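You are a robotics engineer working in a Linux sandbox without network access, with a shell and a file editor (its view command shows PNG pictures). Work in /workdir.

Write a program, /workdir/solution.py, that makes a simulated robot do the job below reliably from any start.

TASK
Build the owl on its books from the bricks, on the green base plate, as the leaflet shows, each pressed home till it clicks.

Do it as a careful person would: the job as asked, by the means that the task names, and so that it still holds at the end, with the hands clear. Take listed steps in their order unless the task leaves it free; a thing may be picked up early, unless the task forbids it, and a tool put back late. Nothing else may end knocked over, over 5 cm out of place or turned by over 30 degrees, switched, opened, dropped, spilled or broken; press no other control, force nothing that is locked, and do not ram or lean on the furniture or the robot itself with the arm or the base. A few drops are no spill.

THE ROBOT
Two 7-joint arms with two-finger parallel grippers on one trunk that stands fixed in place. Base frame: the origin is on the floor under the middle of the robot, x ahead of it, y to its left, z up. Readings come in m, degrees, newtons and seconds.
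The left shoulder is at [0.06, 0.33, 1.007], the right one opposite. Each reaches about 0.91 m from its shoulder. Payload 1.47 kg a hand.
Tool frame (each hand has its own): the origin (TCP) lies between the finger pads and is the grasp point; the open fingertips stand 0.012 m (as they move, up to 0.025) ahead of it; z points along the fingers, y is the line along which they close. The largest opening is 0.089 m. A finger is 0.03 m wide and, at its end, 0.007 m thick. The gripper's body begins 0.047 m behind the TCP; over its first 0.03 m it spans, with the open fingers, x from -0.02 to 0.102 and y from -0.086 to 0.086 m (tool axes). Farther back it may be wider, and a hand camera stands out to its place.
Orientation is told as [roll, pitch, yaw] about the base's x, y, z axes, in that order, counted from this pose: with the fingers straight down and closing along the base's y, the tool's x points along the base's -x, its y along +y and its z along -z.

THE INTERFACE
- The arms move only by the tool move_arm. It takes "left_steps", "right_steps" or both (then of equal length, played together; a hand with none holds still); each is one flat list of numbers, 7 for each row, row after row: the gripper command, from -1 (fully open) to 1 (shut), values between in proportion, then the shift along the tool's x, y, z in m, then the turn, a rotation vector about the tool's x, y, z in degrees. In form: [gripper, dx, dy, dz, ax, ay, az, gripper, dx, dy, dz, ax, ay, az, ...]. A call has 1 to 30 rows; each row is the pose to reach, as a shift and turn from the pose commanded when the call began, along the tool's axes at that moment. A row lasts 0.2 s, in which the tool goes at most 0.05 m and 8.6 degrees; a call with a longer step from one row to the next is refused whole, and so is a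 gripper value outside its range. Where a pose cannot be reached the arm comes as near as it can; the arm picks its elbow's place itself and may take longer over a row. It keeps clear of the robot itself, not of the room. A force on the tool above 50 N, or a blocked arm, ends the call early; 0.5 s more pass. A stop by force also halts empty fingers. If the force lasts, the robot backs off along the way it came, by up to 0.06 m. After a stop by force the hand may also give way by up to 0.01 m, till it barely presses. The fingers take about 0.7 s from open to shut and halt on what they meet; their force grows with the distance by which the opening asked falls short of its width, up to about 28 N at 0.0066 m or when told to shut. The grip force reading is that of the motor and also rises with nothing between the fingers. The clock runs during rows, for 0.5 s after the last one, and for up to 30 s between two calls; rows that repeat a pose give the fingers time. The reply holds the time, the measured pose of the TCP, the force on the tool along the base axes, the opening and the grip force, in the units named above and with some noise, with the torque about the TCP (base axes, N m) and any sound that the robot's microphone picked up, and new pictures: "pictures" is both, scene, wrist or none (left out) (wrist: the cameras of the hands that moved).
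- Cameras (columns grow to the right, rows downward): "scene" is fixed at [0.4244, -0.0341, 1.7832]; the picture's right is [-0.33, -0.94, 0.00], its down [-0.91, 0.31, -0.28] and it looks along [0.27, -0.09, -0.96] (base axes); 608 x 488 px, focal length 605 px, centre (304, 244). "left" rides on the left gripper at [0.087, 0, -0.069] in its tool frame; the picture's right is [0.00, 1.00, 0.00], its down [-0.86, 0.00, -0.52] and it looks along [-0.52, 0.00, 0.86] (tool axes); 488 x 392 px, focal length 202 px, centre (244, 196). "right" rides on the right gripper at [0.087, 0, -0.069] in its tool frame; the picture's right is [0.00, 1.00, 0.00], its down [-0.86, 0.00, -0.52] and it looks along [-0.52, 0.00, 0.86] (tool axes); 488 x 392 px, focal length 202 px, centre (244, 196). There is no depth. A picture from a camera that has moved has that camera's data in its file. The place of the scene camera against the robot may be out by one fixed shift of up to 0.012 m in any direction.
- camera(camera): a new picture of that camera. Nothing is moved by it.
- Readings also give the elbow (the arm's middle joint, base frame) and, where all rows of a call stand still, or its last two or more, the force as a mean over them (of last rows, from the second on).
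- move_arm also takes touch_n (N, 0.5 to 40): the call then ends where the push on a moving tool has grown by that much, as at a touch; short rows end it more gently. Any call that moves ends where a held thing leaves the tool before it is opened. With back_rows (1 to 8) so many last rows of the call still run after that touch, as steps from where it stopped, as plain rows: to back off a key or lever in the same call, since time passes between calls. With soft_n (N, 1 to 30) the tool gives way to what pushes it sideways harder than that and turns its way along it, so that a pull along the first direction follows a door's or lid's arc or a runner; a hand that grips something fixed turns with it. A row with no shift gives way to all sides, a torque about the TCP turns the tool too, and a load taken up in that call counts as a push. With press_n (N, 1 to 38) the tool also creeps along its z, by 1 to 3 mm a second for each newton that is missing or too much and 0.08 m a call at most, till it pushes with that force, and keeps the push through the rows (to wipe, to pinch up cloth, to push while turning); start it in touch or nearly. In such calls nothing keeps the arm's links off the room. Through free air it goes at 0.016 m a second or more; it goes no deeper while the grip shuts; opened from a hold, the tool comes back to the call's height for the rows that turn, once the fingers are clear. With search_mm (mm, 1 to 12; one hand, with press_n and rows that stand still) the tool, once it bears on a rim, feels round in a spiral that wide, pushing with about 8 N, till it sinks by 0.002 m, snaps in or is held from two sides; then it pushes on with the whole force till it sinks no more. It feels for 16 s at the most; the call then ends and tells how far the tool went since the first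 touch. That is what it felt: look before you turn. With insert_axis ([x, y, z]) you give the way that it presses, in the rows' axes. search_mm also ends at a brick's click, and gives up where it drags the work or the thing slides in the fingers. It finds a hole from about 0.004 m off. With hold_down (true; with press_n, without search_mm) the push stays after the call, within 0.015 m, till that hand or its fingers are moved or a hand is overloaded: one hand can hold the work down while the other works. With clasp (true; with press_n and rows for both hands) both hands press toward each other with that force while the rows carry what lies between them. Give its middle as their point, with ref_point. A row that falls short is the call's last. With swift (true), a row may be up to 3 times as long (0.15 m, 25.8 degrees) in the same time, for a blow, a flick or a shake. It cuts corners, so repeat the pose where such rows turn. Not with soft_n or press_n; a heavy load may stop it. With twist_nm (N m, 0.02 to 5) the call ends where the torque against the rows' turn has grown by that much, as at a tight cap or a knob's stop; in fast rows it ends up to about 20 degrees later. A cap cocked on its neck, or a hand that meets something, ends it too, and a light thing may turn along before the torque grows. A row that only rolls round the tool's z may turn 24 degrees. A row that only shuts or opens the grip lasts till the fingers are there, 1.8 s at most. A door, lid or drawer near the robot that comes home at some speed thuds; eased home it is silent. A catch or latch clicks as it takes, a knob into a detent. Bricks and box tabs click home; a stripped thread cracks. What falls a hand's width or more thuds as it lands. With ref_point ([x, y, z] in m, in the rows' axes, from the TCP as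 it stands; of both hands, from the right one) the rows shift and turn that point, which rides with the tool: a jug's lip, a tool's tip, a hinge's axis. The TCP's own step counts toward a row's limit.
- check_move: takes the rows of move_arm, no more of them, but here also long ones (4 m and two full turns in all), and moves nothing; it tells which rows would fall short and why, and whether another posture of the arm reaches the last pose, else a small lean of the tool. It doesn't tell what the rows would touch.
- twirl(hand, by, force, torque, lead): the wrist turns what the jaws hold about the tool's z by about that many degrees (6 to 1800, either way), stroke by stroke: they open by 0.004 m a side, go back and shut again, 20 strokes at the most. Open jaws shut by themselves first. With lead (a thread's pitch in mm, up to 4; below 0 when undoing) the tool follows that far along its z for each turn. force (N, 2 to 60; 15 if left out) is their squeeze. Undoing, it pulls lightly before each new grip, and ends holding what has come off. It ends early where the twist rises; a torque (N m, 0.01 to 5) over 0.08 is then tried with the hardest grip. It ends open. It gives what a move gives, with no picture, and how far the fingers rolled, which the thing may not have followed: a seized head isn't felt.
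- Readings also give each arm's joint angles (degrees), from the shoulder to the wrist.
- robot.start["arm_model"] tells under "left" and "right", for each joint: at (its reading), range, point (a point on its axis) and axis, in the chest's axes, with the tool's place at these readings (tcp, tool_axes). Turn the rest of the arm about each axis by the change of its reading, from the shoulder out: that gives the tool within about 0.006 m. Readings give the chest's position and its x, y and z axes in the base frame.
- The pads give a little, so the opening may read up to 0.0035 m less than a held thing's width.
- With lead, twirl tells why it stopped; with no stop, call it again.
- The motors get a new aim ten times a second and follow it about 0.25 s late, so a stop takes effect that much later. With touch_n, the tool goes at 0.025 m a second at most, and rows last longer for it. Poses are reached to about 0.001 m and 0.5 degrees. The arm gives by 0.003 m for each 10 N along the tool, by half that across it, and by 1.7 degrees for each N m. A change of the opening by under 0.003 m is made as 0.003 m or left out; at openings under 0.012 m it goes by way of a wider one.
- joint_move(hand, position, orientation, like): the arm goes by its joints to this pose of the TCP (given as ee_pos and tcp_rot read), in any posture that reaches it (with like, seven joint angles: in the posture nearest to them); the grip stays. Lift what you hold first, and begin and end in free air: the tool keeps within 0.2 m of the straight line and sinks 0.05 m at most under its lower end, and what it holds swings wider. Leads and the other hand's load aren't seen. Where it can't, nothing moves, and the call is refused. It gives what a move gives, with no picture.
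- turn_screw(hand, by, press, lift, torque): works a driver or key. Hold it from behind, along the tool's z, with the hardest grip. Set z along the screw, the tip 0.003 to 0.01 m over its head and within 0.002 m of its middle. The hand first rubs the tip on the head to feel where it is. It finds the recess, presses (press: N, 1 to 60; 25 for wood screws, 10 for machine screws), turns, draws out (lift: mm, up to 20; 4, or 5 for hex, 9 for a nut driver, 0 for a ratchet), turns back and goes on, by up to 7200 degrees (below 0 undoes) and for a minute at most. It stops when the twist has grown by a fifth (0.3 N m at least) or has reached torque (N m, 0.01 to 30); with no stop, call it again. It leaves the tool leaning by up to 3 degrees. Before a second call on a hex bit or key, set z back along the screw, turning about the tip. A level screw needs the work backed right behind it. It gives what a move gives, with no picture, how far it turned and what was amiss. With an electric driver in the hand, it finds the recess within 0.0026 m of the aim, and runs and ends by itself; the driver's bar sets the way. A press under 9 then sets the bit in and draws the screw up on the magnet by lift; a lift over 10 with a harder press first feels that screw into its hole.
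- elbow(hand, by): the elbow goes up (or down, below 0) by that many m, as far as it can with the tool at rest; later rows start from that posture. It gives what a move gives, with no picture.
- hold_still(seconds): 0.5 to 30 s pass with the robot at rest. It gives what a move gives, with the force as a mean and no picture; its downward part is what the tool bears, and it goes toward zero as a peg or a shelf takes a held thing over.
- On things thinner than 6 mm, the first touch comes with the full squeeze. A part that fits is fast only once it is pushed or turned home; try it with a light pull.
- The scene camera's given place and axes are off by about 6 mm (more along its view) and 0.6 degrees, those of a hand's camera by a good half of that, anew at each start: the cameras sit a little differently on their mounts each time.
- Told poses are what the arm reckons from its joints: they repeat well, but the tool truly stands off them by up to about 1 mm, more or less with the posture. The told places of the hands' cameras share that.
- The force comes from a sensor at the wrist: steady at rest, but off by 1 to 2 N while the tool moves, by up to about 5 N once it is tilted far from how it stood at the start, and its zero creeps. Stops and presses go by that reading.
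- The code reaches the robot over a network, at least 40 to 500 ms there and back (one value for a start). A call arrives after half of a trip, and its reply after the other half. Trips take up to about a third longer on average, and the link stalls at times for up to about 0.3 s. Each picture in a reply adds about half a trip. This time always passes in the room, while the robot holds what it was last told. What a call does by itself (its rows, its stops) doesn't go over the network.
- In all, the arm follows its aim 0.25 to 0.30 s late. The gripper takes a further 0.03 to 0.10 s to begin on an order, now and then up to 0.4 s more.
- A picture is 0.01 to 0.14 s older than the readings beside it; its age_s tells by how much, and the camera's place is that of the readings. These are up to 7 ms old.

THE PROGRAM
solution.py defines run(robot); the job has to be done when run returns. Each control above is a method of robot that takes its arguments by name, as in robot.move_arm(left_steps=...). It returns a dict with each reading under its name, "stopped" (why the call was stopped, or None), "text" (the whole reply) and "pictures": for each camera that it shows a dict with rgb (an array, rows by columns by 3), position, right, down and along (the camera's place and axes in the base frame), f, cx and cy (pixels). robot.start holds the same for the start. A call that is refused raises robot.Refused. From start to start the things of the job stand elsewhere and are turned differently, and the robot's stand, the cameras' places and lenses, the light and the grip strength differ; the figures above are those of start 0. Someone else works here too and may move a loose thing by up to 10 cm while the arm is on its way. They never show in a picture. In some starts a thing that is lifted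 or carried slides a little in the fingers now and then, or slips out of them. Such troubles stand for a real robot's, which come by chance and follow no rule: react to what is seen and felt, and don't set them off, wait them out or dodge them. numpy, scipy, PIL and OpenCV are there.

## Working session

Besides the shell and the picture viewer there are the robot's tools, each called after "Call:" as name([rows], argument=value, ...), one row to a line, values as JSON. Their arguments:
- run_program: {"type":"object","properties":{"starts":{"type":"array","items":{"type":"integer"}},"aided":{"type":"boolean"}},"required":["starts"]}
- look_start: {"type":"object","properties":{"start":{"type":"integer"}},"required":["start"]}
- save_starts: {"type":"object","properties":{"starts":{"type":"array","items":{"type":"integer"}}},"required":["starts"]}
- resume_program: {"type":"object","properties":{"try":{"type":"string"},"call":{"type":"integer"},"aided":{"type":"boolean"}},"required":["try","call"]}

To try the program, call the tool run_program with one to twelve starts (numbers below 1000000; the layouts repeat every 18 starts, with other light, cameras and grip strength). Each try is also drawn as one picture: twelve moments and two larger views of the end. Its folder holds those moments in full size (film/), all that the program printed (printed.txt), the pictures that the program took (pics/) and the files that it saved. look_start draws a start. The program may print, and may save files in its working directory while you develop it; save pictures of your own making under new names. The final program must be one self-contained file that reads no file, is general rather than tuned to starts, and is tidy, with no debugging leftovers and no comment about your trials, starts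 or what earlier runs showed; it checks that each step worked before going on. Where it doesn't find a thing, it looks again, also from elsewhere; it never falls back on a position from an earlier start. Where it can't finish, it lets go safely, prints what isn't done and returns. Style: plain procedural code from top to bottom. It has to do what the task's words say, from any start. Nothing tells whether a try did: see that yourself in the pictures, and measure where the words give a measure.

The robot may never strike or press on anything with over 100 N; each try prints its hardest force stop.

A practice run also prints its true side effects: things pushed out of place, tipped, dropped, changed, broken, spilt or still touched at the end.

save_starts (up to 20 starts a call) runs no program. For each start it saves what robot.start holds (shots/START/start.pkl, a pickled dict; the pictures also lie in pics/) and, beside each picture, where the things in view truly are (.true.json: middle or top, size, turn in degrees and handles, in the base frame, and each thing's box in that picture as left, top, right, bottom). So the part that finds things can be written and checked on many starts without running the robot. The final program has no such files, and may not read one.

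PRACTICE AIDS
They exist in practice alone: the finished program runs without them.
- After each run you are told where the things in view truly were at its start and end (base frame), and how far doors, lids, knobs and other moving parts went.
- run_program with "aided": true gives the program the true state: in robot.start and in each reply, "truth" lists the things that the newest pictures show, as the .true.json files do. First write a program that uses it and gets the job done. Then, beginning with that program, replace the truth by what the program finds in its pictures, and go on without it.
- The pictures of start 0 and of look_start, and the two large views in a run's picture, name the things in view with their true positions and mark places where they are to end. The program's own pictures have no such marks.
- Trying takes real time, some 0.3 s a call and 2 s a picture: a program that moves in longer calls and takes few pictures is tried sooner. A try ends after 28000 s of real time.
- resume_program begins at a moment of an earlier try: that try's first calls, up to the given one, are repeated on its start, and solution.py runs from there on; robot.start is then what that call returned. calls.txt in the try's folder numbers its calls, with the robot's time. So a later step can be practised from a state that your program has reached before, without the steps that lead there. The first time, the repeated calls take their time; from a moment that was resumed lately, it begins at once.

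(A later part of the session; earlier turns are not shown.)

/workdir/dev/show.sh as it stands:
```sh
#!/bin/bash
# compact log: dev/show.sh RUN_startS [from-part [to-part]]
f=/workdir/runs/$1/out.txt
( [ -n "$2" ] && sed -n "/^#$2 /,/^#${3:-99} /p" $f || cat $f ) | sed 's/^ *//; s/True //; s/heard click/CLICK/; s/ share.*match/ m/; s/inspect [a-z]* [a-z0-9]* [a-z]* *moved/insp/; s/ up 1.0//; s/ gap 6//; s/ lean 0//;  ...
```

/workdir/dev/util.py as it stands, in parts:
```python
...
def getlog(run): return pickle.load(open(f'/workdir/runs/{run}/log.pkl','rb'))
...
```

Call:
run_program(starts=[17,12,0,3,2,6], aided=true)

```text
start 17: the program ran to its end; ended at 1126 s after 452 calls; force stops 0; side effects: none; picture: runs/009_start17/film.png
truly, at the start (base frame, m): green base plate middle [0.491, 0.095, 0.743], turned -72.0 degrees; blue two-by-three brick middle [0.545, -0.161, 0.75], turned 91.0 degrees; blue two-by-three brick middle [0.674, -0.269, 0.75], turned 85.0 degrees; red two-by-four brick middle [0.429, 0.385, 0.75], turned -75.0 degrees; orange one-by-three building plate middle [0.462, 0.247, 0.743], turned -127.0 degrees; brown two-by-two building plate middle [0.484, -0.157, 0.743], turned 141.0 degrees; orange one-by-three building plate middle [0.522, 0.237, 0.743], turned -78.0 degrees; brown two-by-four brick middle [0.604, -0.1, 0.75], turned -85.0 degrees; brown two-by-two brick middle [0.68, -0.169, 0.75], turned -65.0 degrees; white two-by-two brick middle [0.52, -0.282, 0.75], turned 110.0 degrees; brown two-by-two brick middle [0.506, -0.358, 0.75], turned -24.0 degrees; brown two-by-two sloped brick middle [0.553, 0.466, 0.75], turned -127.0 degrees; white two-by-two brick middle [0.54, -0.084, 0.75],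 turned -88.0 degrees; brown two-by-two sloped brick middle [0.625, 0.199, 0.75], turned -23.0 degrees; orange two-by-three building plate middle [0.65, 0.293, 0.743], turned 77.0 degrees; brown two-by-four building plate middle [0.495, 0.359, 0.743], turned 92.0 degrees
truly, at the end (base frame, m): green base plate middle [0.477, 0.109, 0.743], turned -80.0 degrees; blue two-by-three brick middle [0.472, 0.133, 0.756], turned 100.0 degrees; blue two-by-three brick middle [0.481, 0.085, 0.756], turned 100.0 degrees; red two-by-four brick middle [0.477, 0.109, 0.775], turned -80.0 degrees; orange one-by-three building plate middle [0.473, 0.084, 0.788], turned -170.0 degrees; orange one-by-three building plate middle [0.465, 0.131, 0.788], turned -170.0 degrees; brown two-by-four brick middle [0.477, 0.109, 0.801], turned -80.0 degrees; brown two-by-two brick middle [0.471, 0.141, 0.82], turned 10.0 degrees; white two-by-two brick middle [0.477, 0.109, 0.839], turned -169.0 degrees; brown two-by-two brick middle [0.483, 0.078, 0.82], turned -170.0 degrees; brown two-by-two sloped brick middle [0.483, 0.078, 0.839], turned -80.0 degrees; white two-by-two brick middle [0.477, 0.109, 0.82], turned 10.0 degrees; brown two-by-two sloped brick middle [0.471, 0.141, 0.84], turned 100.0 degrees; orange two-by-three building plate middle [0.469, 0.107, 0.852], turned 11.0 degrees; brown two-by-four building plate middle [0.477, 0.109, 0.859], turned 100.0 degrees; yellow round brick middle [0.48, 0.093, 0.871], turned -170.0 degrees

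start 12: the program ran to its end; ended at 465 s after 188 calls; force stops 0; side effects: owl is still touched; picture: runs/009_start12/film.png
truly, at the start (base frame, m): green base plate middle [0.532, -0.024, 0.748], turned 158.0 degrees; blue two-by-three brick middle [0.507, -0.27, 0.754], turned 79.0 degrees; blue two-by-three brick middle [0.568, -0.437, 0.754], turned 140.0 degrees; red two-by-four brick middle [0.576, 0.227, 0.754], turned -86.0 degrees; orange one-by-three building plate middle [0.493, 0.098, 0.748], turned 39.0 degrees; brown two-by-two building plate middle [0.569, -0.301, 0.748], turned 85.0 degrees; orange one-by-three building plate middle [0.706, 0.327, 0.748], turned 30.0 degrees; brown two-by-four brick middle [0.608, -0.188, 0.754], turned 149.0 degrees; brown two-by-two brick middle [0.462, -0.212, 0.754], turned -156.0 degrees; white two-by-two brick middle [0.431, -0.403, 0.754], turned 147.0 degrees; brown two-by-two brick middle [0.582, -0.378, 0.754], turned 115.0 degrees; brown two-by-two sloped brick middle [0.523, 0.344, 0.754], turned -144.0 degrees; white two-by-two brick middle [0.631, -0.311, 0.754], turned -80.0 degrees; brown two-by-two sloped brick middle [0.571, 0.112, 0.754], turned 94.0 degrees; orange two-by-three building plate middle [0.64, 0.142, 0.748], turned 84.0 degrees; brown two-by-four building plate middle [0.696, 0.18, 0.748], turned 78.0 degrees
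truly, at the end (base frame, m): green base plate middle [0.519, -0.024, 0.748], turned 157.0 degrees; blue two-by-three brick middle [0.497, -0.015, 0.761], turned -23.0 degrees; blue two-by-three brick middle [0.541, -0.033, 0.761], turned 157.0 degrees; red two-by-four brick middle [0.519, -0.024, 0.78], turned -23.0 degrees; orange one-by-three building plate middle [0.494, -0.022, 0.793], turned -113.0 degrees; brown two-by-two building plate middle [0.519, -0.024, 0.793], turned 67.0 degrees; orange one-by-three building plate middle [0.538, -0.041, 0.793], turned 67.0 degrees; brown two-by-four brick middle [0.519, -0.024, 0.809], turned 157.0 degrees; brown two-by-two brick middle [0.463, -0.212, 0.754], turned -156.0 degrees; white two-by-two brick middle [0.431, -0.403, 0.754], turned 147.0 degrees; brown two-by-two brick middle [0.583, -0.378, 0.754], turned 115.0 degrees; brown two-by-two sloped brick middle [0.523, 0.344, 0.754], turned -144.0 degrees; white two-by-two brick middle [0.3, -0.6, 1.061], turned -140.0 degrees; brown two-by-two sloped brick middle [0.571, 0.112, 0.754], turned 94.0 degrees; orange two-by-three building plate middle [0.64, 0.142, 0.748], turned 84.0 degrees; brown two-by-four building plate middle [0.696, 0.18, 0.748], turned 78.0 degrees
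Not finished: the white 2x2 brick doesn't go onto its seat. Still to go on: white 2x2 brick, brown 2x2 brick, brown 2x2 brick, white 2x2 brick, brown slope, brown slope, orange 2x3 plate, brown 2x4 plate, yellow round brick, yellow round brick, brown 2x4 plate, brown round brick, brown round brick.

start 0: the program ran to its end; ended at 697 s after 281 calls; force stops 0; side effects: owl is still touched; picture: runs/009_start0/film.png
truly, at the start (base frame, m): green base plate middle [0.718, -0.129, 0.754], turned -165.0 degrees; blue two-by-three brick middle [0.642, -0.232, 0.761], turned -9.0 degrees; blue two-by-three brick middle [0.543, -0.436, 0.761], turned 52.0 degrees; red two-by-four brick middle [0.645, 0.285, 0.761], turned -93.0 degrees; orange one-by-three building plate middle [0.562, 0.166, 0.754], turned -91.0 degrees; brown two-by-two building plate middle [0.685, -0.321, 0.754], turned 91.0 degrees; orange one-by-three building plate middle [0.592, 0.121, 0.754], turned 93.0 degrees; brown two-by-four brick middle [0.75, -0.311, 0.761], turned 3.0 degrees; brown two-by-two brick middle [0.62, -0.498, 0.761], turned 88.0 degrees; white two-by-two brick middle [0.547, -0.343, 0.761], turned -70.0 degrees; brown two-by-two brick middle [0.653, -0.409, 0.761], turned 91.0 degrees; brown two-by-two sloped brick middle [0.7, 0.288, 0.761], turned -5.0 degrees; white two-by-two brick middle [0.703, -0.256, 0.761], turned 120.0 degrees; brown two-by-two sloped brick middle [0.685, 0.117, 0.761], turned 70.0 degrees; orange two-by-three building plate middle [0.742, 0.091, 0.754], turned 90.0 degrees; brown two-by-four building plate middle [0.621, 0.211, 0.754], turned -161.0 degrees
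truly, at the end (base frame, m): green base plate middle [0.597, -0.031, 0.754], turned -171.0 degrees; blue two-by-three brick middle [0.621, -0.027, 0.767], turned 9.0 degrees; blue two-by-three brick middle [0.574, -0.034, 0.767], turned 9.0 degrees; red two-by-four brick middle [0.597, -0.031, 0.787], turned 9.0 degrees; orange one-by-three building plate middle [0.573, -0.026, 0.799], turned -81.0 degrees; brown two-by-two building plate middle [0.597, -0.031, 0.799], turned 99.0 degrees; orange one-by-three building plate middle [0.62, -0.019, 0.799], turned 99.0 degrees; brown two-by-four brick middle [0.597, -0.031, 0.812], turned 9.0 degrees; brown two-by-two brick middle [0.305, -0.605, 1.062], turned 130.0 degrees; white two-by-two brick middle [0.547, -0.344, 0.761], turned -70.0 degrees; brown two-by-two brick middle [0.668, 0.042, 0.761], turned 51.0 degrees; brown two-by-two sloped brick middle [0.7, 0.288, 0.761], turned -5.0 degrees; white two-by-two brick middle [0.598, -0.031, 0.831], turned 99.0 degrees; brown two-by-two sloped brick middle [0.685, 0.117, 0.761], turned 70.0 degrees; orange two-by-three building plate middle [0.742, 0.091, 0.754], turned 90.0 degrees; brown two-by-four building plate middle [0.621, 0.211, 0.754], turned -161.0 degrees
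Not finished: the brown 2x2 brick doesn't go onto its seat. Still to go on: brown 2x2 brick, white 2x2 brick, brown slope, brown slope, orange 2x3 plate, brown 2x4 plate, yellow round brick, yellow round brick, brown 2x4 plate, brown round brick, brown round brick.

start 3: the program ran to its end; ended at 1315 s after 511 calls; force stops 0; side effects: none; picture: runs/009_start3/film.png
truly, at the start (base frame, m): green base plate middle [0.571, 0.02, 0.75], turned -13.0 degrees; blue two-by-three brick middle [0.615, -0.161, 0.756], turned 72.0 degrees; blue two-by-three brick middle [0.745, -0.297, 0.756], turned 42.0 degrees; red two-by-four brick middle [0.577, 0.317, 0.756], turned 28.0 degrees; orange one-by-three building plate middle [0.424, 0.178, 0.75], turned 37.0 degrees; brown two-by-two building plate middle [0.668, -0.235, 0.75], turned 107.0 degrees; orange one-by-three building plate middle [0.375, 0.375, 0.75], turned -165.0 degrees; brown two-by-four brick middle [0.682, -0.131, 0.756], turned -170.0 degrees; brown two-by-two brick middle [0.559, -0.261, 0.756], turned -2.0 degrees; white two-by-two brick middle [0.668, -0.349, 0.756], turned 44.0 degrees; brown two-by-two brick middle [0.622, -0.398, 0.756], turned 21.0 degrees; brown two-by-two sloped brick middle [0.467, 0.268, 0.756], turned 65.0 degrees; white two-by-two brick middle [0.723, -0.228, 0.756], turned -108.0 degrees; brown two-by-two sloped brick middle [0.514, 0.446, 0.751], turned -164.0 degrees; orange two-by-three building plate middle [0.609, 0.167, 0.75], turned 155.0 degrees; brown two-by-four building plate middle [0.499, 0.157, 0.75], turned 89.0 degrees
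truly, at the end (base frame, m): green base plate middle [0.53, 0.03, 0.75], turned -8.0 degrees; blue two-by-three brick middle [0.506, 0.033, 0.762], turned -8.0 degrees; blue two-by-three brick middle [0.554, 0.026, 0.762], turned -8.0 degrees; red two-by-four brick middle [0.53, 0.03, 0.782], turned -8.0 degrees; orange one-by-three building plate middle [0.505, 0.025, 0.794], turned 82.0 degrees; brown two-by-two building plate middle [0.53, 0.03, 0.794], turned 82.0 degrees; orange one-by-three building plate middle [0.552, 0.018, 0.794], turned -98.0 degrees; brown two-by-four brick middle [0.53, 0.03, 0.807], turned 172.0 degrees; brown two-by-two brick middle [0.497, 0.035, 0.826], turned -8.0 degrees; white two-by-two brick middle [0.53, 0.03, 0.846], turned 82.0 degrees; brown two-by-two brick middle [0.561, 0.025, 0.827], turned -8.0 degrees; brown two-by-two sloped brick middle [0.495, 0.035, 0.845], turned 172.0 degrees; white two-by-two brick middle [0.53, 0.03, 0.827], turned -98.0 degrees; brown two-by-two sloped brick middle [0.561, 0.025, 0.846], turned -8.0 degrees; orange two-by-three building plate middle [0.529, 0.022, 0.859], turned 82.0 degrees; brown two-by-four building plate middle [0.53, 0.03, 0.865], turned 172.0 degrees

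start 2: the program ran to its end; ended at 653 s after 252 calls; force stops 0; side effects: owl is still touched; picture: runs/009_start2/film.png
truly, at the start (base frame, m): green base plate middle [0.736, -0.137, 0.747], turned -64.0 degrees; blue two-by-three brick middle [0.669, -0.38, 0.753], turned 86.0 degrees; blue two-by-three brick middle [0.67, -0.564, 0.753], turned 115.0 degrees; red two-by-four brick middle [0.697, 0.203, 0.753], turned -93.0 degrees; orange one-by-three building plate middle [0.763, 0.163, 0.747], turned -47.0 degrees; brown two-by-two building plate middle [0.733, -0.403, 0.747], turned 91.0 degrees; orange one-by-three building plate middle [0.74, 0.056, 0.747], turned 67.0 degrees; brown two-by-four brick middle [0.766, -0.349, 0.753], turned 7.0 degrees; brown two-by-two brick middle [0.614, -0.358, 0.753], turned 76.0 degrees; white two-by-two brick middle [0.804, -0.437, 0.753], turned 139.0 degrees; brown two-by-two brick middle [0.72, -0.466, 0.753], turned 148.0 degrees; brown two-by-two sloped brick middle [0.621, 0.254, 0.753], turned -115.0 degrees; white two-by-two brick middle [0.713, -0.285, 0.753], turned 157.0 degrees; brown two-by-two sloped brick middle [0.794, -0.003, 0.753], turned 175.0 degrees; orange two-by-three building plate middle [0.816, 0.075, 0.747], turned 83.0 degrees; brown two-by-four building plate middle [0.623, 0.157, 0.747], turned -92.0 degrees
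truly, at the end (base frame, m): green base plate middle [0.627, -0.039, 0.747], turned -94.0 degrees; blue two-by-three brick middle [0.629, -0.015, 0.759], turned 86.0 degrees; blue two-by-three brick middle [0.626, -0.063, 0.759], turned -94.0 degrees; red two-by-four brick middle [0.627, -0.039, 0.779], turned -94.0 degrees; orange one-by-three building plate middle [0.617, -0.063, 0.791], turned 175.0 degrees; brown two-by-two building plate middle [0.627, -0.039, 0.792], turned -94.0 degrees; orange one-by-three building plate middle [0.621, -0.015, 0.791], turned 176.0 degrees; brown two-by-four brick middle [0.627, -0.039, 0.807], turned 86.0 degrees; brown two-by-two brick middle [0.615, -0.358, 0.753], turned 76.0 degrees; white two-by-two brick middle [0.804, -0.437, 0.753], turned 139.0 degrees; brown two-by-two brick middle [0.72, -0.466, 0.753], turned 148.0 degrees; brown two-by-two sloped brick middle [0.621, 0.254, 0.753], turned -115.0 degrees; white two-by-two brick middle [0.3, -0.601, 1.058], turned 130.0 degrees; brown two-by-two sloped brick middle [0.794, -0.003, 0.753], turned 175.0 degrees; orange two-by-three building plate middle [0.816, 0.075, 0.747], turned 83.0 degrees; brown two-by-four building plate middle [0.624, 0.157, 0.747], turned -92.0 degrees
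Not finished: the white 2x2 brick doesn't go onto its seat. Still to go on: white 2x2 brick, brown 2x2 brick, brown 2x2 brick, white 2x2 brick, brown slope, brown slope, orange 2x3 plate, brown 2x4 plate, yellow round brick, yellow round brick, brown 2x4 plate, brown round brick, brown round brick.

start 6: the program ran to its end; ended at 744 s after 328 calls; force stops 0; side effects: none; picture: runs/009_start6/film.png
truly, at the start (base frame, m): green base plate middle [0.655, -0.076, 0.758], turned -13.0 degrees; blue two-by-three brick middle [0.63, -0.335, 0.765], turned -171.0 degrees; blue two-by-three brick middle [0.629, -0.457, 0.765], turned -96.0 degrees; red two-by-four brick middle [0.662, 0.282, 0.765], turned 69.0 degrees; orange one-by-three building plate middle [0.709, 0.358, 0.753], turned 160.0 degrees; brown two-by-two building plate middle [0.641, -0.24, 0.758], turned 100.0 degrees; orange one-by-three building plate middle [0.792, 0.105, 0.758], turned -107.0 degrees; brown two-by-four brick middle [0.766, -0.336, 0.765], turned -107.0 degrees; brown two-by-two brick middle [0.572, -0.301, 0.765], turned 89.0 degrees; white two-by-two brick middle [0.565, -0.488, 0.765], turned -12.0 degrees; brown two-by-two brick middle [0.686, -0.424, 0.765], turned 89.0 degrees; brown two-by-two sloped brick middle [0.744, 0.281, 0.765], turned -91.0 degrees; white two-by-two brick middle [0.752, -0.24, 0.765], turned 67.0 degrees; brown two-by-two sloped brick middle [0.636, 0.081, 0.765], turned -24.0 degrees; orange two-by-three building plate middle [0.733, 0.109, 0.758], turned 89.0 degrees; brown two-by-four building plate middle [0.656, 0.179, 0.758], turned -113.0 degrees
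truly, at the end (base frame, m): green base plate middle [0.62, -0.016, 0.758], turned 3.0 degrees; blue two-by-three brick middle [0.596, -0.017, 0.771], turned -177.0 degrees; blue two-by-three brick middle [0.644, -0.015, 0.771], turned 3.0 degrees; red two-by-four brick middle [0.62, -0.016, 0.79], turned 3.0 degrees; orange one-by-three building plate middle [0.644, -0.023, 0.803], turned -87.0 degrees; brown two-by-two building plate middle [0.62, -0.016, 0.803], turned 93.0 degrees; orange one-by-three building plate middle [0.596, -0.025, 0.803], turned -87.0 degrees; brown two-by-four brick middle [0.62, -0.016, 0.816], turned -177.0 degrees; brown two-by-two brick middle [0.588, -0.018, 0.835], turned 93.0 degrees; white two-by-two brick middle [0.62, -0.016, 0.854], turned 3.0 degrees; brown two-by-two brick middle [0.652, -0.014, 0.835], turned 93.0 degrees; brown two-by-two sloped brick middle [0.744, 0.282, 0.765], turned -91.0 degrees; brown two-by-two sloped brick middle [0.636, 0.081, 0.765], turned -24.0 degrees; orange two-by-three building plate middle [0.733, 0.109, 0.758], turned 89.0 degrees; brown two-by-four building plate middle [0.657, 0.179, 0.758], turned -113.0 degrees; yellow round brick middle [0.573, -0.41, 0.765], turned 158.0 degrees
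Not finished: the brown slope couldn't be brought to its seat. Still to go on: brown slope, brown slope, orange 2x3 plate, brown 2x4 plate, yellow round brick, yellow round brick, brown 2x4 plate, brown round brick, brown round brick.
```

```bash
cd /workdir; dev/show.sh 009_start17
```

```text
pic 0 | pic 1 | pic 2 | pic 3 | pic 4 | pic 5 | pic 6 | pic 7 | pic 8 | search_base 0.542 1.0 [491.2 94.4 737.5 0. 0. 107.2] | search_base 0.563 1.0 [490.3 94.5 737.1 0. 0. 107.8] | 
survey base [490.3 94.5 737.3 0. 0. -72.2] tray [572.7 60.2 737.3 0. 0. 2.8] 20 odd {} | floor 738.408 0.1 | 
#0 blue 2x3 brick call 28 t 119 | pic 9 | insp 2.3 m 0.49 left tw -43 w 31 cost 1.4/1.5 at [0.544, -0.162] | take 31.7 [-0. -0.4 -0. ] -0.1 | pic 10 | hold 0.261 [0.2 0.1 0.1] [ 0. 0.6 -0. ] | sight 0.46 0.998 [ 0.9 0.1 -0. 0. 0. -0.6] | push 4 [0.3 0. 3.3] [-0.2 -0.6 2.7] 5 | push 13.2  0.1 12 | CLICK | push 19.2  -0.3 17 | MOVE_ASIDE 0 | 
#1 blue 2x3 brick call 46 t 193 | pic 11 | insp 1.7 m 0.43 right tw 79 w 31 cost 1.4/1.7 at [0.674, -0.269] | take 31.7 [0. 0.1 0. ] 0.0 | pic 12 | hold 0.389 [-0. 0.1 -0.1] [-0. 0.3 0. ] | sight 0.355 0.991 [ 0.6 -0.8 -0. 0. 0. -0.9] | push 4 [-1.9 0.5 4.4] [-0. -1.3 2.9] 3 | push 13.2  2.7 14 | CLICK | push 19.2  -0.0 18 | 
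#2 red 2x4 brick call 65 t 266 | pic 13 | insp 2.0 m 0.38 left tw -83 w 31 cost 1.4/2.6 at [0.43, 0.385] | take 31.7 [-0. -0.3 -0. ] 0.1 | pic 14 | hold 0.294 [0.4 0. 0.3] [-0. 0.2 0. ] | sight 0.47 1.0 [ 1.3 -0.4 0. 0. 0. -0.5] | push 4 [-0.4 0.5 3.3] [-0.8 -1.4 3. ] 4 | push 13.2  2.7 11 | push 19.2  2.4 17 | CLICK | push 24.0  -0.4 24 | 
#3 brown 2x2 plate call 87 t 359 | pic 15 | insp 0.4 m 0.47 left tw 10 w 31 cost 0.6/1.9 at [0.484, -0.158] | take 31.7 [ 0. 0. -0.2] -0.3 | pic 16 | hold 0.301 [ 0.5 -0.3 0.3] [0. 3.3 0. ] | sight 0.354 0.999 [ 0.8 0.5 0. 0. 0. -1.1] | push 4 [-0.4 -0.3 2.9] [-1.4 -1.3 1.9] 5 | push 9.9  1.6 9 | push 14.4  0.5 14 | push 18.0  0.4 16 | push 18.0  0.2 17 | TOP PRESS | pic 17 | CLICK | push 10 [0.4 0.5 0.8] -0.2 9 | 
#4 orange 1x3 plate call 114 t 477 | pic 18 | insp 2.3 m 0.51 left tw 24 w 47 cost 2.1/3.4 at [0.513, 0.234] | take 47.5 [0. 0.2 0.1] -0.4 | pic 19 | hold 0.324 [-0.1 -0. -0.2] [0. 3. 0.] | sight 0.347 1.0 [ 0.8 0.1 0. 0. 0. -1.2] | push 4 [-2.3 -0.3 4.3] [-1.5 -0.6 0. ] 3 | push 6.6  0.0 5 | push 9.6  -0.1 10 | push 12.0  -0.2 12 | push 12.0  -0.2 13 | TOP PRESS | pic 20 | CLICK | push 10 [8. 0.2 0.2] -0.3 10 | 
#5 orange 1x3 plate call 141 t 601 | pic 21 | insp 0.6 m 0.47 left tw -25 w 47 cost 2.1/3.4 at [0.47, 0.24] | take 47.5 [-0. 0.1 -0.1] 0.0 | pic 22 | hold 0.39 [ 0.1 0.1 -0.1] [ 0. 3.1 -0. ] | sight 0.34 1.0 [0.2 0.2 0. 0. 0. 0.3] | push 4 [2.8 0.2 3.7] [-1.5 -1.3 1.2] 3 | push 6.6  0.3 6 | push 9.6  0.3 10 | push 12.0  0.3 12 | push 12.0  0.3 12 | TOP PRESS | pic 23 | CLICK | push 10 [ 8.7 -0.2 0.1] -0.4 9 | 
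#6 brown 2x4 brick call 167 t 703 | pic 24 | insp 3.0 m 0.48 left tw -47 w 31 cost 0.6/0.7 at [0.604, -0.101] | take 31.7 [ 0. -0.6 -0. ] 0.1 | pic 25 | hold 0.343 [-0. 0.1 -0.1] [-0. 0.5 -0. ] | sight 0.416 0.999 [ 0.2 0.2 -0. 0. 0. 0.1] | push 4 [ 0.4 -0.1 3.9] [-1.7 -0.2 3.3] 5 | push 13.2  3.1 12 | CLICK | push 19.2  -0.0 18 | 
#7 white 2x2 brick call 185 t 773 | pic 26 | insp 0.8 m 0.36 right tw -25 w 31 cost 0.6/0.7 at [0.539, -0.085] | take 31.7 [0. 0.5 0. ] 0.8 | pic 27 | hold 0.255 [0.6 0.4 0.5] [-0. 0.5 0. ] | sight 0.345 1.0 [-0.9 1. 0. 0. 0. -0.3] | push 4 [-0.4 0.4 2.8] [-0.5 0. 2.4] 4 | push 9.9  2.3 9 | CLICK | push 14.4  -0.4 14 | 
#8 brown 2x2 brick call 203 t 836 | pic 28 | insp 1.5 m 0.49 right tw 11 w 31 cost 0.9/1.1 at [0.682, -0.169] | take 31.7 [ 0. -0.5 0. ] 0.5 | pic 29 | hold 0.41 [0.2 0.4 0.1] [0. 0.4 0. ] | sight 0.414 1.0 [-0.3 0.8 0. 0. 0. -0.4] | push 4 [3.3 0.2 4.1] [-0.7 -0.1 0.3] 3 | CLICK | push 6.6  0.1 6 | 
#9 brown 2x2 brick call 219 t 890 | pic 30 | insp 1.4 m 0.46 right tw -112 w 31 cost 1.8/2.7 at [0.51, -0.348] | take 31.7 [-0. 0.5 -0. ] 0.8 | pic 31 | hold 0.384 [-0.1 0.4 0.1] [ 0. -1.5 0. ] | sight 0.409 0.997 [ 0.4 -0. -0. 0. 0. 0.3] | push 4 [-2.4 0.1 3.9] [-0.7 -0.4 0.9] 4 | CLICK | push 6.6  -0.2 7 | 
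#10 white 2x2 brick call 237 t 952 | pic 32 | insp 1.3 m 0.39 right tw 14 w 31 cost 0.6/0.7 at [0.52, -0.282] | take 31.7 [-0. 0.2 0. ] 0.9 | pic 33 | hold 0.368 [0.2 0.4 0.1] [-0. 0.4 0. ] | sight 0.45 0.999 [-0.1 0. -0. 0. 0. -0.3] | push 4 [-0.1 0.2 3.2] [-0.3 -0.1 2.6] 2 | push 9.9  2.5 10 | CLICK | push 14.4  -0.1 14 | 
#11 brown slope call 255 t 1021 | pic 34 | insp 1.3 m 0.47 left tw -10 w 31 cost 0.9/1.5 at [0.627, 0.197] | take 31.7 [-0. -0.2 0. ] 0.1 | heard pop | pic 35 | hold 0.367 [0.5 0.2 0.3] [ 0. 1. -0.] | sight 0.324 1.0 [ 0.6 -0.3 0. 0. 0. -1.2] | push 4 [2.4 0.5 4.1] [ 1.4 -0.6 2.5] 5 | push 6.6  2.5 8 | push 9.6  2.4 8 | push 12.0  -0.2 11 | push 12.0  -0.3 13 | TOP PRESS | pic 36 | CLICK | 
#12 brown slope call 282 t 1123 | pic 37 | insp 1.5 m 0.35 left tw 38 w 31 cost 1.3/1.9 at [0.55, 0.46] | take 31.7 [-0. -0.3 -0. ] -0.1 | pic 38 | hold 0.455 [-0.7 -0. -0.1] [ 0. -3.3 -0. ] | sight 0.348 1.0 [ 0.7 0.6 -0. 0. 0. 0.1] | push 4 [-3.3 -0. 3.9] [1.3 1. 2.6] 4 | push 6.6  2.6 5 | push 9.6  2.3 10 | push 12.0  1.0 12 | push 12.0  1.0 12 | TOP PRESS | pic 39 | push 10 [ 0.4 -7.8 1.4] 1.3 10 | push 20  0.5 19 | CLICK, click | push 29  -0.4 27 | 
#13 orange 2x3 plate call 310 t 1244 | pic 40 | insp 1.6 m 0.49 left tw -9 w 47 cost 0.9/2.2 at [0.65, 0.291] | take 47.5 [-0. -0.4 -0.2] 0.0 | pic 41 | hold 0.257 [ 0.1 -0.1 0.1] [-0. 1.1 -0. ] | sight 0.464 1.0 [-2.3 -0.2 -0. 0. 0. 0.2] | push 4 [ 0.2 -0.2 3.7] [-0.5 -0.7 2.9] 4 | push 9.9  0.8 10 | push 14.4  0.7 14 | CLICK | push 18.0  0.4 17 | 
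#14 brown 2x4 plate call 331 t 1330 | pic 42 | insp 1.7 m 0.41 left tw -1 w 63 cost 1.2/1.2 at [0.496, 0.358] | take 63.6 [0. 0.5 0.2] 0.1 | pic 43 | hold 0.258 [ 0.1 -0.1 0.1] [-0. -0.2 0. ] | sight 0.275 1.0 [-1. 0.8 -0. 0. 0. -0.5] | push 4 [0.4 0.2 3.3] [ 0.7 -1.4 2.6] 5 | push 9.9  2.5 9 | CLICK | push 14.4  0.1 14 | 
#15 yellow round brick call 351 t 1417 | pic 44 | insp 2.0 m 0.37 right tw -29 w 31 cost 1.4/1.4 at [0.453, -0.098] | take 31.7 [-0. 0.2 0. ] 0.7 | pic 45 | hold 0.232 [-1.1 0.6 -0.5] [ 0.1 -3.4 -2.7] | sight 0.355 0.998 [-0.6 1.2 0. 0. 0. 0.4] | push 4 [-0.1 0.6 3.2] [-0.1 0.6 2.1] 4 | push 9.9  1.8 10 | push 14.4  -0.2 14 | push 18.0  -0.2 18 | push 18.0  -0.3 18 | CLICK, pop | 
#16 yellow round brick call 374 t 1508 | pic 46 | insp 0.6 m 0.45 right tw 23 w 31 cost 0.0/0.1 at [0.575, -0.316] | take 31.7 [ 0. -1. 0.] 0.6 | pic 47 | hold 0.336 [0.1 0.7 0.1] [ 0. -0.6 -0.2] | sight 0.367 1.0 [-1.9 0.7 0. 0. 0. 0.1] | push 4 [-2.5 -0.2 4.4] [0.3 0.3 2.7] 3 | push 9.9  2.5 9 | CLICK | push 14.4  -0.1 14 | 
#17 brown 2x4 plate call 391 t 1565 | pic 48 | insp 1.4 m 0.42 left tw 62 w 31 cost 0.6/2.0 at [0.622, 0.404] | take 31.7 [ 0. -0.4 -0. ] -0.1 | pic 49 | hold 0.343 [ 0. -0.1 -0.1] [0. 1.2 0. ] | sight 0.45 1.0 [ 0.6 -0. 0. 0. 0. -0.6] | CLICK | push 4 [-0. -0.1 3.7] [-0.8 -0.8 3.4] 4 | push 13.2  3.2 13 | push 19.2  1.9 18 | CLICK | push 24.0  -0.0 22 | 
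#18 brown round brick call 415 t 1658 | pic 50 | insp 0.6 m 0.59 right tw 43 w 15 cost 0.8/1.8 at [0.439, 0.195] | take 15.6 [ 0. -0.3 0. ] 0.9 | pic 51 | hold 0.179 [-0.5 0.3 -0.2] [-0. -1.5 0. ] | sight 0.436 0.996 [-1.5 0.4 -0. 0. 0. 0.1] | CLICK, pop | push 4 [0.4 0.1 4.3] [ 0. -0.5 0.3] 4 | 
#19 brown round brick call 433 t 1712 | pic 52 | insp 0.3 m 0.56 left tw 3 w 15 cost 0.8/0.8 at [0.598, 0.278] | take 15.6 [ 0. 0.1 -0. ] -0.1 | pic 53 | hold 0.32 [-1. -0.3 -0.7] [-0. -1.5 -0. ] | sight 0.462 0.998 [ 0.1 0. -0. 0. 0. -0.8] | CLICK, pop | push 4 [1.3 2.1 4.8] [0.4 0.9 0.9] 3 | 
END built 20 calls 452 t 1767 | 
```

View /workdir/runs/009_start17/film.png

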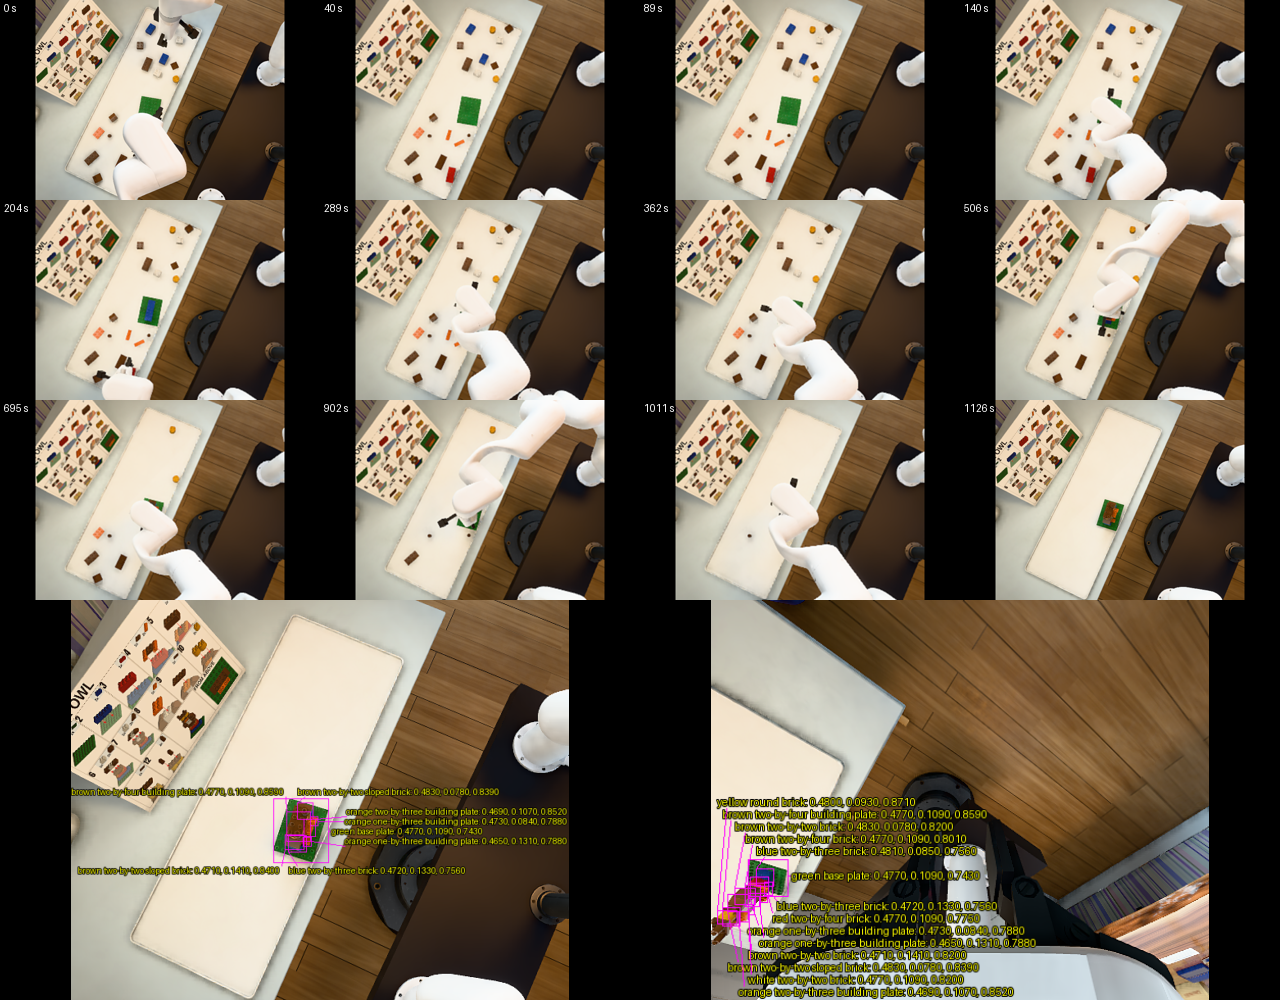

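```bash
cd /workdir; dev/show.sh 009_start12 6; dev/show.sh 009_start0 7; dev/show.sh 009_start2 6; dev/show.sh 009_start6 11 | cut -c1-900; grep -c pop runs/009*/out.txt; grep -n -i "pop" runs/009_start17/calls.txt | head -3;  sed -n 262,268p runs/009_start17/calls.txt | cut -c1-200
```

```text
#6 brown 2x4 brick call 148 t 594 | pic 21 | insp 2.1 m 0.47 right tw -46 w 31 cost 0.6/0.7 at [0.608, -0.189] | take 31.7 [ 0. 0.7 -0. ] 0.3 | pic 22 | hold 0.263 [0.2 0.1 0.2] [ 0. 0.1 -0. ] | sight 0.372 0.986 [ 0.2 -1.1 -0. 0. 0. -0.1] | CLICK | push 4 [-0.2 -0.7 4. ] [-0.8 0.2 3.2] 3 | 
#7 white 2x2 brick call 165 t 649 | pic 23 | insp 0.5 m 0.40 right tw 8 w 31 cost 0.6/0.7 at [0.63, -0.312] | take 31.7 [0. 0. 0.] 0.1 | pic 24 | hold 0.258 [ 0.1 -0. 0.1] [ 0. -0.2 0. ] | sight FAIL 0.148 0.986 [ 0. 0. -0. 0. 0. 0.] | FIND_BASE_AGAIN  | pic 25 | search_base 0.462 0.998 [519.5 -25.6 741.8 0. 0. -23. ] | pic 26 | hold 0.372 [-0.4 0.1 -0.3] [ 0. -0.3 0. ] | sight FAIL 0.087 0.998 [ 0. 0. -0. 0. 0. 0.] | FIND_BASE_AGAIN  | pic 27 | search_base 0.445 0.999 [519.6 -25.4 741.3 0. 0. -23. ] | pic 28 | hold 0.346 [0.4 0.1 0.3] [-0. 0.3 0. ] | sight FAIL 0.087 0.999 [ 0. 0. -0. 0. 0. 0.] | FIND_BASE_AGAIN  | pic 29 | search_base 0.438 0.998 [519.5 -25.5 741.5 0. 0. -22.9] | pic 30 | hold 0.384 [-0. -0.1 -0. ] [-0. -0.1 -0. ] | sight FAIL 0.076 0.998 [ 0. 0. -0. 0. 0. -0.] | FIND_BASE_AGAIN  | pic 31 | search_base 0.461 0.998 [519.3 -25.4 741.6 0. 0. -23. ] | 
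END built 7 calls 188 t 699 | 

#7 white 2x2 brick call 183 t 773 | pic 25 | insp 0.1 m 0.34 right tw 24 w 31 cost 0.6/0.6 at [0.703, -0.256] | take 31.6 [-0. -0.5 0. ] 0.4 | pic 26 | hold 0.216 [ 0.1 -0.1 -0. ] [-0. 0.5 0. ] | sight 0.157 1.0 [ 2.2 -0. -0. 0. 0. -0.3] | LAND FAIL | pic 27 | hold 0.205 [-0.3 0.1 -0.2] [-0. -0.5 0. ] | sight 0.162 0.997 [-0. 0. -0. 0. 0. -0.] | push 4 [-0.2 0.2 8.4] [ 1. -0.5 7.8] 4 | push 9.9  7.8 10 | push 14.4  5.0 14 | CLICK | push 18.0  3.2 17 | 
#8 brown 2x2 brick call 217 t 880 | pic 28 | insp 1.4 m 0.40 right tw 8 w 31 cost 0.9/1.0 at [0.656, -0.409] | take 31.6 [-0. -0.8 0. ] 0.2 | pic 29 | hold 0.225 [0.2 0.1 0. ] [-0. 1.2 0. ] | sight 0.243 1.0 [ 1.3 -0.7 -0. 0. 0. -0.6] | push 4 [ 2.9 -0.3 7.2] [ 0.2 -0. 7.5] 3 | push 6.6  7.5 6 | push 9.6  6.6 10 | push 12.0  6.6 12 | push 12.0  6.6 12 | push 4 [0.1 0.5 6.7] [ 0.4 -0.2 7.1] 4 | push 6.6  7.0 6 | push 9.6  7.0 9 | push 12.0  6.7 11 | push 12.0  6.7 12 | push 4 [-1.6 0.6 7.1] [ 1.3 -1.4 6.4] 3 | push 6.6  6.3 6 | push 9.6  6.3 9 | push 12.0  6.2 13 | push 12.0  6.2 12 | TOP PRESS | pic 30 | push 10 [ 0.5 -7.9 -5.4] -5.8 9 | push 20  -6.2 20 | push 29  -6.7 27 | push 38  -7.4 37 | CLICK | push 38  -8.8 38 | 
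#9 brown 2x2 brick call 258 t 1130 | pic 31 | insp 0.8 m 0.39 right tw -76 w 31 cost 1.3/1.5 at [0.62, -0.491] | take 31.6 [-0. -0.1 0. ] 0.1 | pic 32 | hold 0.201 [-0.4 -0.2 -0. ] [-0. -2.1 0. ] | sight FAIL -0.077 1.0 [-0. -0. -0. 0. 0. 0.] | FIND_BASE_AGAIN  | pic 33 | search_base 0.343 0.881 [ 596.4 -30.3 746.6 -0. -0. -171.3] | pic 34 | hold 0.283 [-0.3 -0. -0.3] [ 0. -0.2 0. ] | sight FAIL 0.094 0.881 [-0. 0. -0. 0. 0. -0.] | FIND_BASE_AGAIN  | pic 35 | search_base 0.318 0.901 [ 596.5 -30.3 746.7 -0. -0. -171.3] | pic 36 | hold 0.298 [ 0.4 -0.1 0.3] [ 0. 0.3 -0. ] | sight FAIL 0.118 0.901 [ 0. 0. -0. 0. 0. 0.] | FIND_BASE_AGAIN  | pic 37 | search_base 0.309 0.894 [ 596.5 -30.4 747. -0. -0. -171.4] | pic 38 | hold 0.252 [-0.1 0.4 -0.1] [0. 0.1 0. ] | sight FAIL 0.134 0.894 [ 0. 0. -0. 0. 0. 0.] | FIND_BASE_AGAIN  | pic 39 | search_base 0.322 0.899 [ 596.3 -30.4 747.2 -0. -0. -171.3] | 
END built 9 calls 281 t 1182 | 

#6 brown 2x4 brick call 189 t 670 | pic 26 | insp 3.2 m 0.47 right tw 9 w 31 cost 0.6/1.2 at [0.766, -0.349] | take 31.5 [-0. 0.1 0. ] 0.9 | pic 27 | hold 0.343 [0.1 0.1 0.1] [-0. 0. 0.] | sight 0.345 0.973 [ 0.8 -0.3 -0. 0. 0. -0.1] | push 4 [-0.1 0.2 5.9] [ 1.2 -1.3 5.6] 4 | push 13.2  5.3 13 | CLICK | push 19.2  5.0 19 | 
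#7 white 2x2 brick call 207 t 750 | pic 28 | insp 3.9 m 0.36 right tw -27 w 31 cost 0.6/0.7 at [0.714, -0.285] | take 31.5 [-0. 0.3 0. ] 1.0 | pic 29 | hold 0.369 [0.2 0. 0.1] [-0. 0.5 0. ] | sight 0.157 0.982 [ 0.3 0.4 -0. 0. 0. -0.2] | LAND FAIL | pic 30 | hold 0.341 [ 0.1 0.3 -0. ] [0. 1. 0.] | sight 0.156 0.982 [ 0.6 0.2 -0. 0. 0. -0.3] | LAND FAIL | pic 31 | hold 0.226 [-0. -0.3 0.1] [ 0. -0.8 0. ] | sight FAIL 0.14 0.982 [ 0. 0. -0. 0. 0. 0.] | FIND_BASE_AGAIN  | pic 32 | search_base 0.393 0.998 [626.2 -39.3 739.3 -0. -0. -94.4] | pic 33 | hold 0.318 [0.3 0.2 0.2] [ 0. 0.8 -0. ] | sight 0.151 0.984 [ 1.5 1.4 -0. 0. 0. -0.6] | LAND FAIL | 
END built 7 calls 252 t 854 | 

#11 brown slope call 290 t 1032 | GOTO FAIL right [-15.4 -63.4 -14.5 -0.1 0.4 101.8] [175.5, -74.3, -89.3, 62.0, -76.2, 97.6, 4.7] 120 0.644 | pic 38 | insp 2.8 m 0.64 right tw 121 w 31 cost 0.9/2.1 at [0.639, 0.079] | GOTO FAIL right [-13.6 -64.8 -95.2 -0.7 0.6 99.9] [175.0, -74.3, -89.2, 62.8, -76.4, 97.0, 2.9] 121 0.635 | take FAIL 43.5 [ -13.6 -64.8 -123.2] 0.1 | GOTO FAIL right [-14.2 -64.7 -14.8 -0.7 0.6 98.4] [175.0, -74.3, -89.1, 62.8, -76.4, 97.1, 1.4] 121 0.647 | pic 39 | insp 0.3 m 0.62 right tw 121 w 31 cost 0.9/2.2 at [0.639, 0.08] | GOTO FAIL right [-13.8 -64.2 -95.1 -0.7 0.6 97.4] [175.3, -74.4, -89.2, 62.3, -76.5, 97.1, -0.2] 121 0.636 | take FAIL 44.1 [ -13.8 -64.2 -123.1] -0.4 | GOTO FAIL right [-13.6 -64.3 -14.8 -0.7 0.6 95.9] [175.3, -74.4, -89.1, 62.3, -76.5, 97.1, -1.6] 121 0.647 | pic 40 | insp 0.3 m 0.61 right tw 121 w 31 cost 0.9/2.1 at [0.639, 0.08] | GOTO FAIL 
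END built 11 calls 328 t 1083 | 
runs/009_start0/out.txt:1
runs/009_start12/out.txt:1
runs/009_start17/out.txt:4
runs/009_start2/out.txt:1
runs/009_start3/out.txt:3
runs/009_start6/out.txt:2
262 663.5 s move_arm
263 665.0 s move_arm
264 671.5 s move_arm
265 671.7 s camera
266 674.0 s move_arm
267 676.0 s move_arm
268 677.2 s move_arm
```

```bash
cd /workdir; for s in 0 12 2 3 6; do echo "== $s"; dev/show.sh 009_start$s | grep -E "pop" | sed 's/pic [0-9]* | //g' | cut -c1-700; done
```

```text
== 0
#3 brown 2x2 plate call 101 t 402 | insp 0.8 m 0.39 right tw 1 w 31 cost 0.6/1.9 at [0.685, -0.32] | take 31.6 [-0. -0.1 0. ] 0.0 | hold 0.291 [0.2 0.2 0.1] [-0. 1.8 -0. ] | sight 0.288 1.0 [-0.1 -0.2 0. 0. 0. -0.6] | push 4 [0.7 0.1 5.3] [-1.2 -1.9 4.7] 2 | push 9.9  4.5 8 | push 14.4  2.4 14 | push 18.0  2.3 17 | push 18.0  2.2 17 | push 4 [-3.9 -1.4 2.3] [ 0.2 -1.7 2.2] 3 | push 9.9  2.1 10 | push 14.4  2.0 13 | CLICK | push 18.0  1.8 16 | heard pop | 
== 12
#4 orange 1x3 plate call 108 t 431 | insp 4.2 m 0.45 right tw 85 w 47 cost 2.1/4.3 at [0.5, 0.09] | take 47.5 [-0. 0.4 -0.2] 0.0 | hold 0.357 [-0.4 0.2 -0.4] [-0. 0.4 0. ] | sight 0.338 0.999 [ 0.1 0.3 0. 0. 0. -0.1] | push 4 [-3. 0.6 4.8] [-0.8 -0.1 1.3] 3 | push 6.6  0.8 6 | push 9.6  0.6 9 | push 12.0  0.3 11 | CLICK | push 12.0  0.2 13 | heard pop | 
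== 2
#3 brown 2x2 plate call 129 t 447 | insp 0.3 m 0.46 right tw -83 w 31 cost 0.6/2.2 at [0.733, -0.403] | take 31.5 [0. 0.3 0. ] 0.3 | hold 0.353 [0.4 0.2 0.3] [0. 1.6 0. ] | sight 0.252 0.982 [ 0.6 -0. 0. 0. 0. -0.3] | push 4 [0.8 0.4 5.6] [ 0.3 -0.7 5.2] 3 | push 9.9  5.1 9 | CLICK | push 14.4  2.5 13 | heard pop | 
== 3
#4 orange 1x3 plate call 123 t 536 | insp 1.6 m 0.41 right tw -17 w 15 cost 0.3/0.3 seats False at [0.425, 0.179] | take 15.7 [ 0. -0.1 -0.1] -0.1 | CARRY_ASIDE  | insp 0.5 m 0.48 left tw -67 w 47 cost 2.1/4.1 at [0.423, 0.223] | take 47.6 [0. 0.1 0. ] -0.1 | hold 0.418 [ 0.1 -0. -0.1] [-0. 2.2 -0. ] | sight 0.333 1.0 [-0.6 -0.3 0. 0. 0. 0.4] | push 4 [-2.3 0.5 3.8] [-0.3 -0.8 0.3] 3 | push 6.6  -0.1 6 | CLICK | push 9.6  -0.2 8 | heard pop | 
#11 brown slope call 284 t 1096 | insp 1.4 m 0.37 left tw -106 w 31 cost 0.9/1.4 at [0.468, 0.271] | take 31.5 [-0. 0. -0.] 0.2 | hold 0.459 [-0.4 -0.4 -0.2] [-0. -0.7 0. ] | sight 0.427 1.0 [ 1. -1.2 -0. 0. 0. 0.2] | push 4 [-2.4 -0.1 4.1] [-0.4 -0.6 2.6] 6 | push 6.6  2.6 8 | push 9.6  2.5 10 | push 12.0  2.4 12 | push 12.0  2.4 12 | push 4 [-2. -1.2 2.6] [ 0.2 -1.3 1.3] 6 | push 6.6  1.3 6 | push 9.6  1.3 10 | push 12.0  0.9 12 | push 12.0  0.9 12 | TOP PRESS | push 10 [ 0.4 -8.6 0.7] -0.0 10 | push 20  -0.2 19 | CLICK | push 29  -0.3 28 | heard pop | MOVE_ASIDE 0 | 
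#12 brown slope call 320 t 1266 | insp 1.9 m 0.39 left tw 2 w 31 cost 3.8/4.8 seats False at [0.513, 0.446] | take 31.5 [-0. -0.1 0. ] 0.0 | CARRY_ASIDE  | insp 0.2 m 0.41 left tw -130 w 31 cost 0.9/1.5 at [0.534, 0.367] | take 31.5 [0. 0.4 0. ] 0.0 | hold 0.193 [ 0.1 -0.2 -0.1] [ 0. 1. -0.] | sight 0.391 1.0 [ 1.1 0.1 -0. 0. 0. 0.1] | heard pop | push 4 [ 3.4 -0.2 4.3] [-0.3 -1.7 2.9] 4 | push 6.6  2.9 5 | push 9.6  2.9 9 | push 12.0  2.8 12 | push 12.0  0.4 11 | TOP PRESS | push 10 [-0.5 7.8 0.2] 0.2 11 | CLICK, click | push 20  -0.3 18 | 
== 6
#2 red 2x4 brick call 81 t 268 | insp 1.9 m 0.40 left tw 74 w 31 cost 0.6/0.8 at [0.661, 0.281] | take 31.6 [-0. -0.1 0. ] 1.6 | hold 0.258 [-0.1 -0.1 0. ] [ 0. -0.9 0. ] | sight 0.367 0.979 [-0.8 0.9 0. 0. 0. -0.1] | push 4 [0.5 0.4 5.1] [-0.1 -1.2 4.6] 4 | push 13.2  4.3 12 | push 19.2  4.0 18 | push 24.0  -0.7 22 | push 24.0  -1.0 22 | TOP PRESS | heard pop | push 10 [ 0.3 -0.2 1.9] 1.7 9 | push 20  1.4 19 | CLICK | push 29  1.1 27 | 
#8 brown 2x2 brick call 233 t 826 | insp 1.1 m 0.53 right tw -4 w 31 cost 0.9/1.0 at [0.568, -0.301] | take 31.6 [-0. -0.1 0. ] -0.2 | hold 0.186 [-0.1 0.1 -0.3] [0. 1.2 0. ] | sight FAIL 0.099 0.967 [ 0. 0. -0. 0. 0. 0.] | FIND_BASE_AGAIN  | search_base 0.422 1.0 [618.5 -15.9 753.7 0. 0. 2.5] | hold 0.093 [ 0. -0.1 -0. ] [-0. 0.5 -0. ] | sight 0.296 0.992 [-0.1 0.5 -0. 0. 0. 0.2] | push 4 [-1.7 0.8 3.9] [ 0.1 -0.8 1.4] 3 | push 6.6  -0.0 6 | push 9.6  -0.5 8 | CLICK | push 12.0  -0.8 11 | heard pop | 
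```

```bash
cd /workdir; cat > tmp/j.py <<'E'
import sys; sys.path.insert(0,'dev'); from util import *
for s in (6,17):
    L=getlog(f'009_start{s}')
    print(s, [ (i,l['hand'][0],[int(x) for x in l['read'][l['hand']+'_joint angles'][:3]]) for i,l in enumerate(L[:40]) if l['hand']!='scene' and i%2])
L=getlog('009_start17')
print(L[35]['read'].keys(), L[35]['read'].get('heard'))
for i in (33,34,35,36,37,38,39,40):
    print(i,[(t['name'][:12],round(t['middle'][2]*1e3,1)) for t in L[i]['truth'] if t['middle'][2]>0.81] if isinstance(L[i]['truth'],list) else L[i]['truth'])
print(L[35]['truth'][0])
E
python tmp/j.py
```

```text
6 [(1, 'l', [22, 33, 14]), (3, 'l', [2, 28, 4]), (5, 'r', [35, 18, -14]), (7, 'r', [13, 22, -28]), (9, 'r', [19, 31, -23]), (11, 'r', [39, 16, -18]), (13, 'r', [18, 37, -37]), (15, 'l', [0, 35, 4]), (17, 'l', [19, 44, 18]), (19, 'r', [48, 37, -23]), (21, 'l', [-6, 36, 13]), (23, 'l', [-2, 43, 2]), (25, 'l', [19, 47, 19]), (27, 'r', [172, -48, -124]), (29, 'r', [168, -49, -118]), (31, 'r', [163, -46, -114]), (33, 'r', [164, -47, -114]), (35, 'r', [172, -56, -117]), (37, 'r', [163, -65, -96]), (39, 'r', [175, -74, -89])]
17 [(1, 'l', [38, -11, -10]), (3, 'l', [17, -2, -28]), (5, 'r', [-106, -12, 149]), (7, 'r', [-118, -2, 121]), (9, 'l', [40, 55, 8]), (11, 'r', [-37, 61, 64]), (13, 'l', [-3, 2, -5]), (15, 'l', [42, 45, 9]), (17, 'l', [14, 13, 15]), (19, 'l', [11, 4, 11]), (21, 'l', [8, 8, 3]), (23, 'l', [19, 16, 14]), (25, 'l', [4, 7, 21]), (27, 'r', [-6, 55, 72]), (29, 'r', [-1, 55, 70]), (31, 'r', [-14, 50, 72]), (33, 'r', [-7, 50, 71]), (35, 'l', [23, 6, 5]), (37, 'l', [-4, 21, -11]), (39, 'l', [33, 11, 0])]
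dict_keys(['stopped', 'clock', 'left_ee_pos', 'left_tcp_rot', 'left_ft_force', 'left_mean force', 'left_torque', 'left_width', 'left_gripper_force', 'left_joint angles', 'left_elbow', 'right_ee_pos', 'right_tcp_rot', 'right_ft_force', 'right_mean force', 'right_torque', 'right_width', 'right_gripper_force', 'right_joint angles', 'right_elbow', "left joints allow a turn about the tool's z of", 'chest position', 'chest axes', 'heard']) popTraceback (most recent call last):
  File "/workdir/tmp/j.py", line 8, in <module>
    print(i,[(t['name'][:12],round(t['middle'][2]*1e3,1)) for t in L[i]['truth'] if t['middle'][2]>0.81] if isinstance(L[i]['truth'],list) else L[i]['truth'])
                                                                                    ~^^^^^^^^^^
KeyError: 'middle'
```

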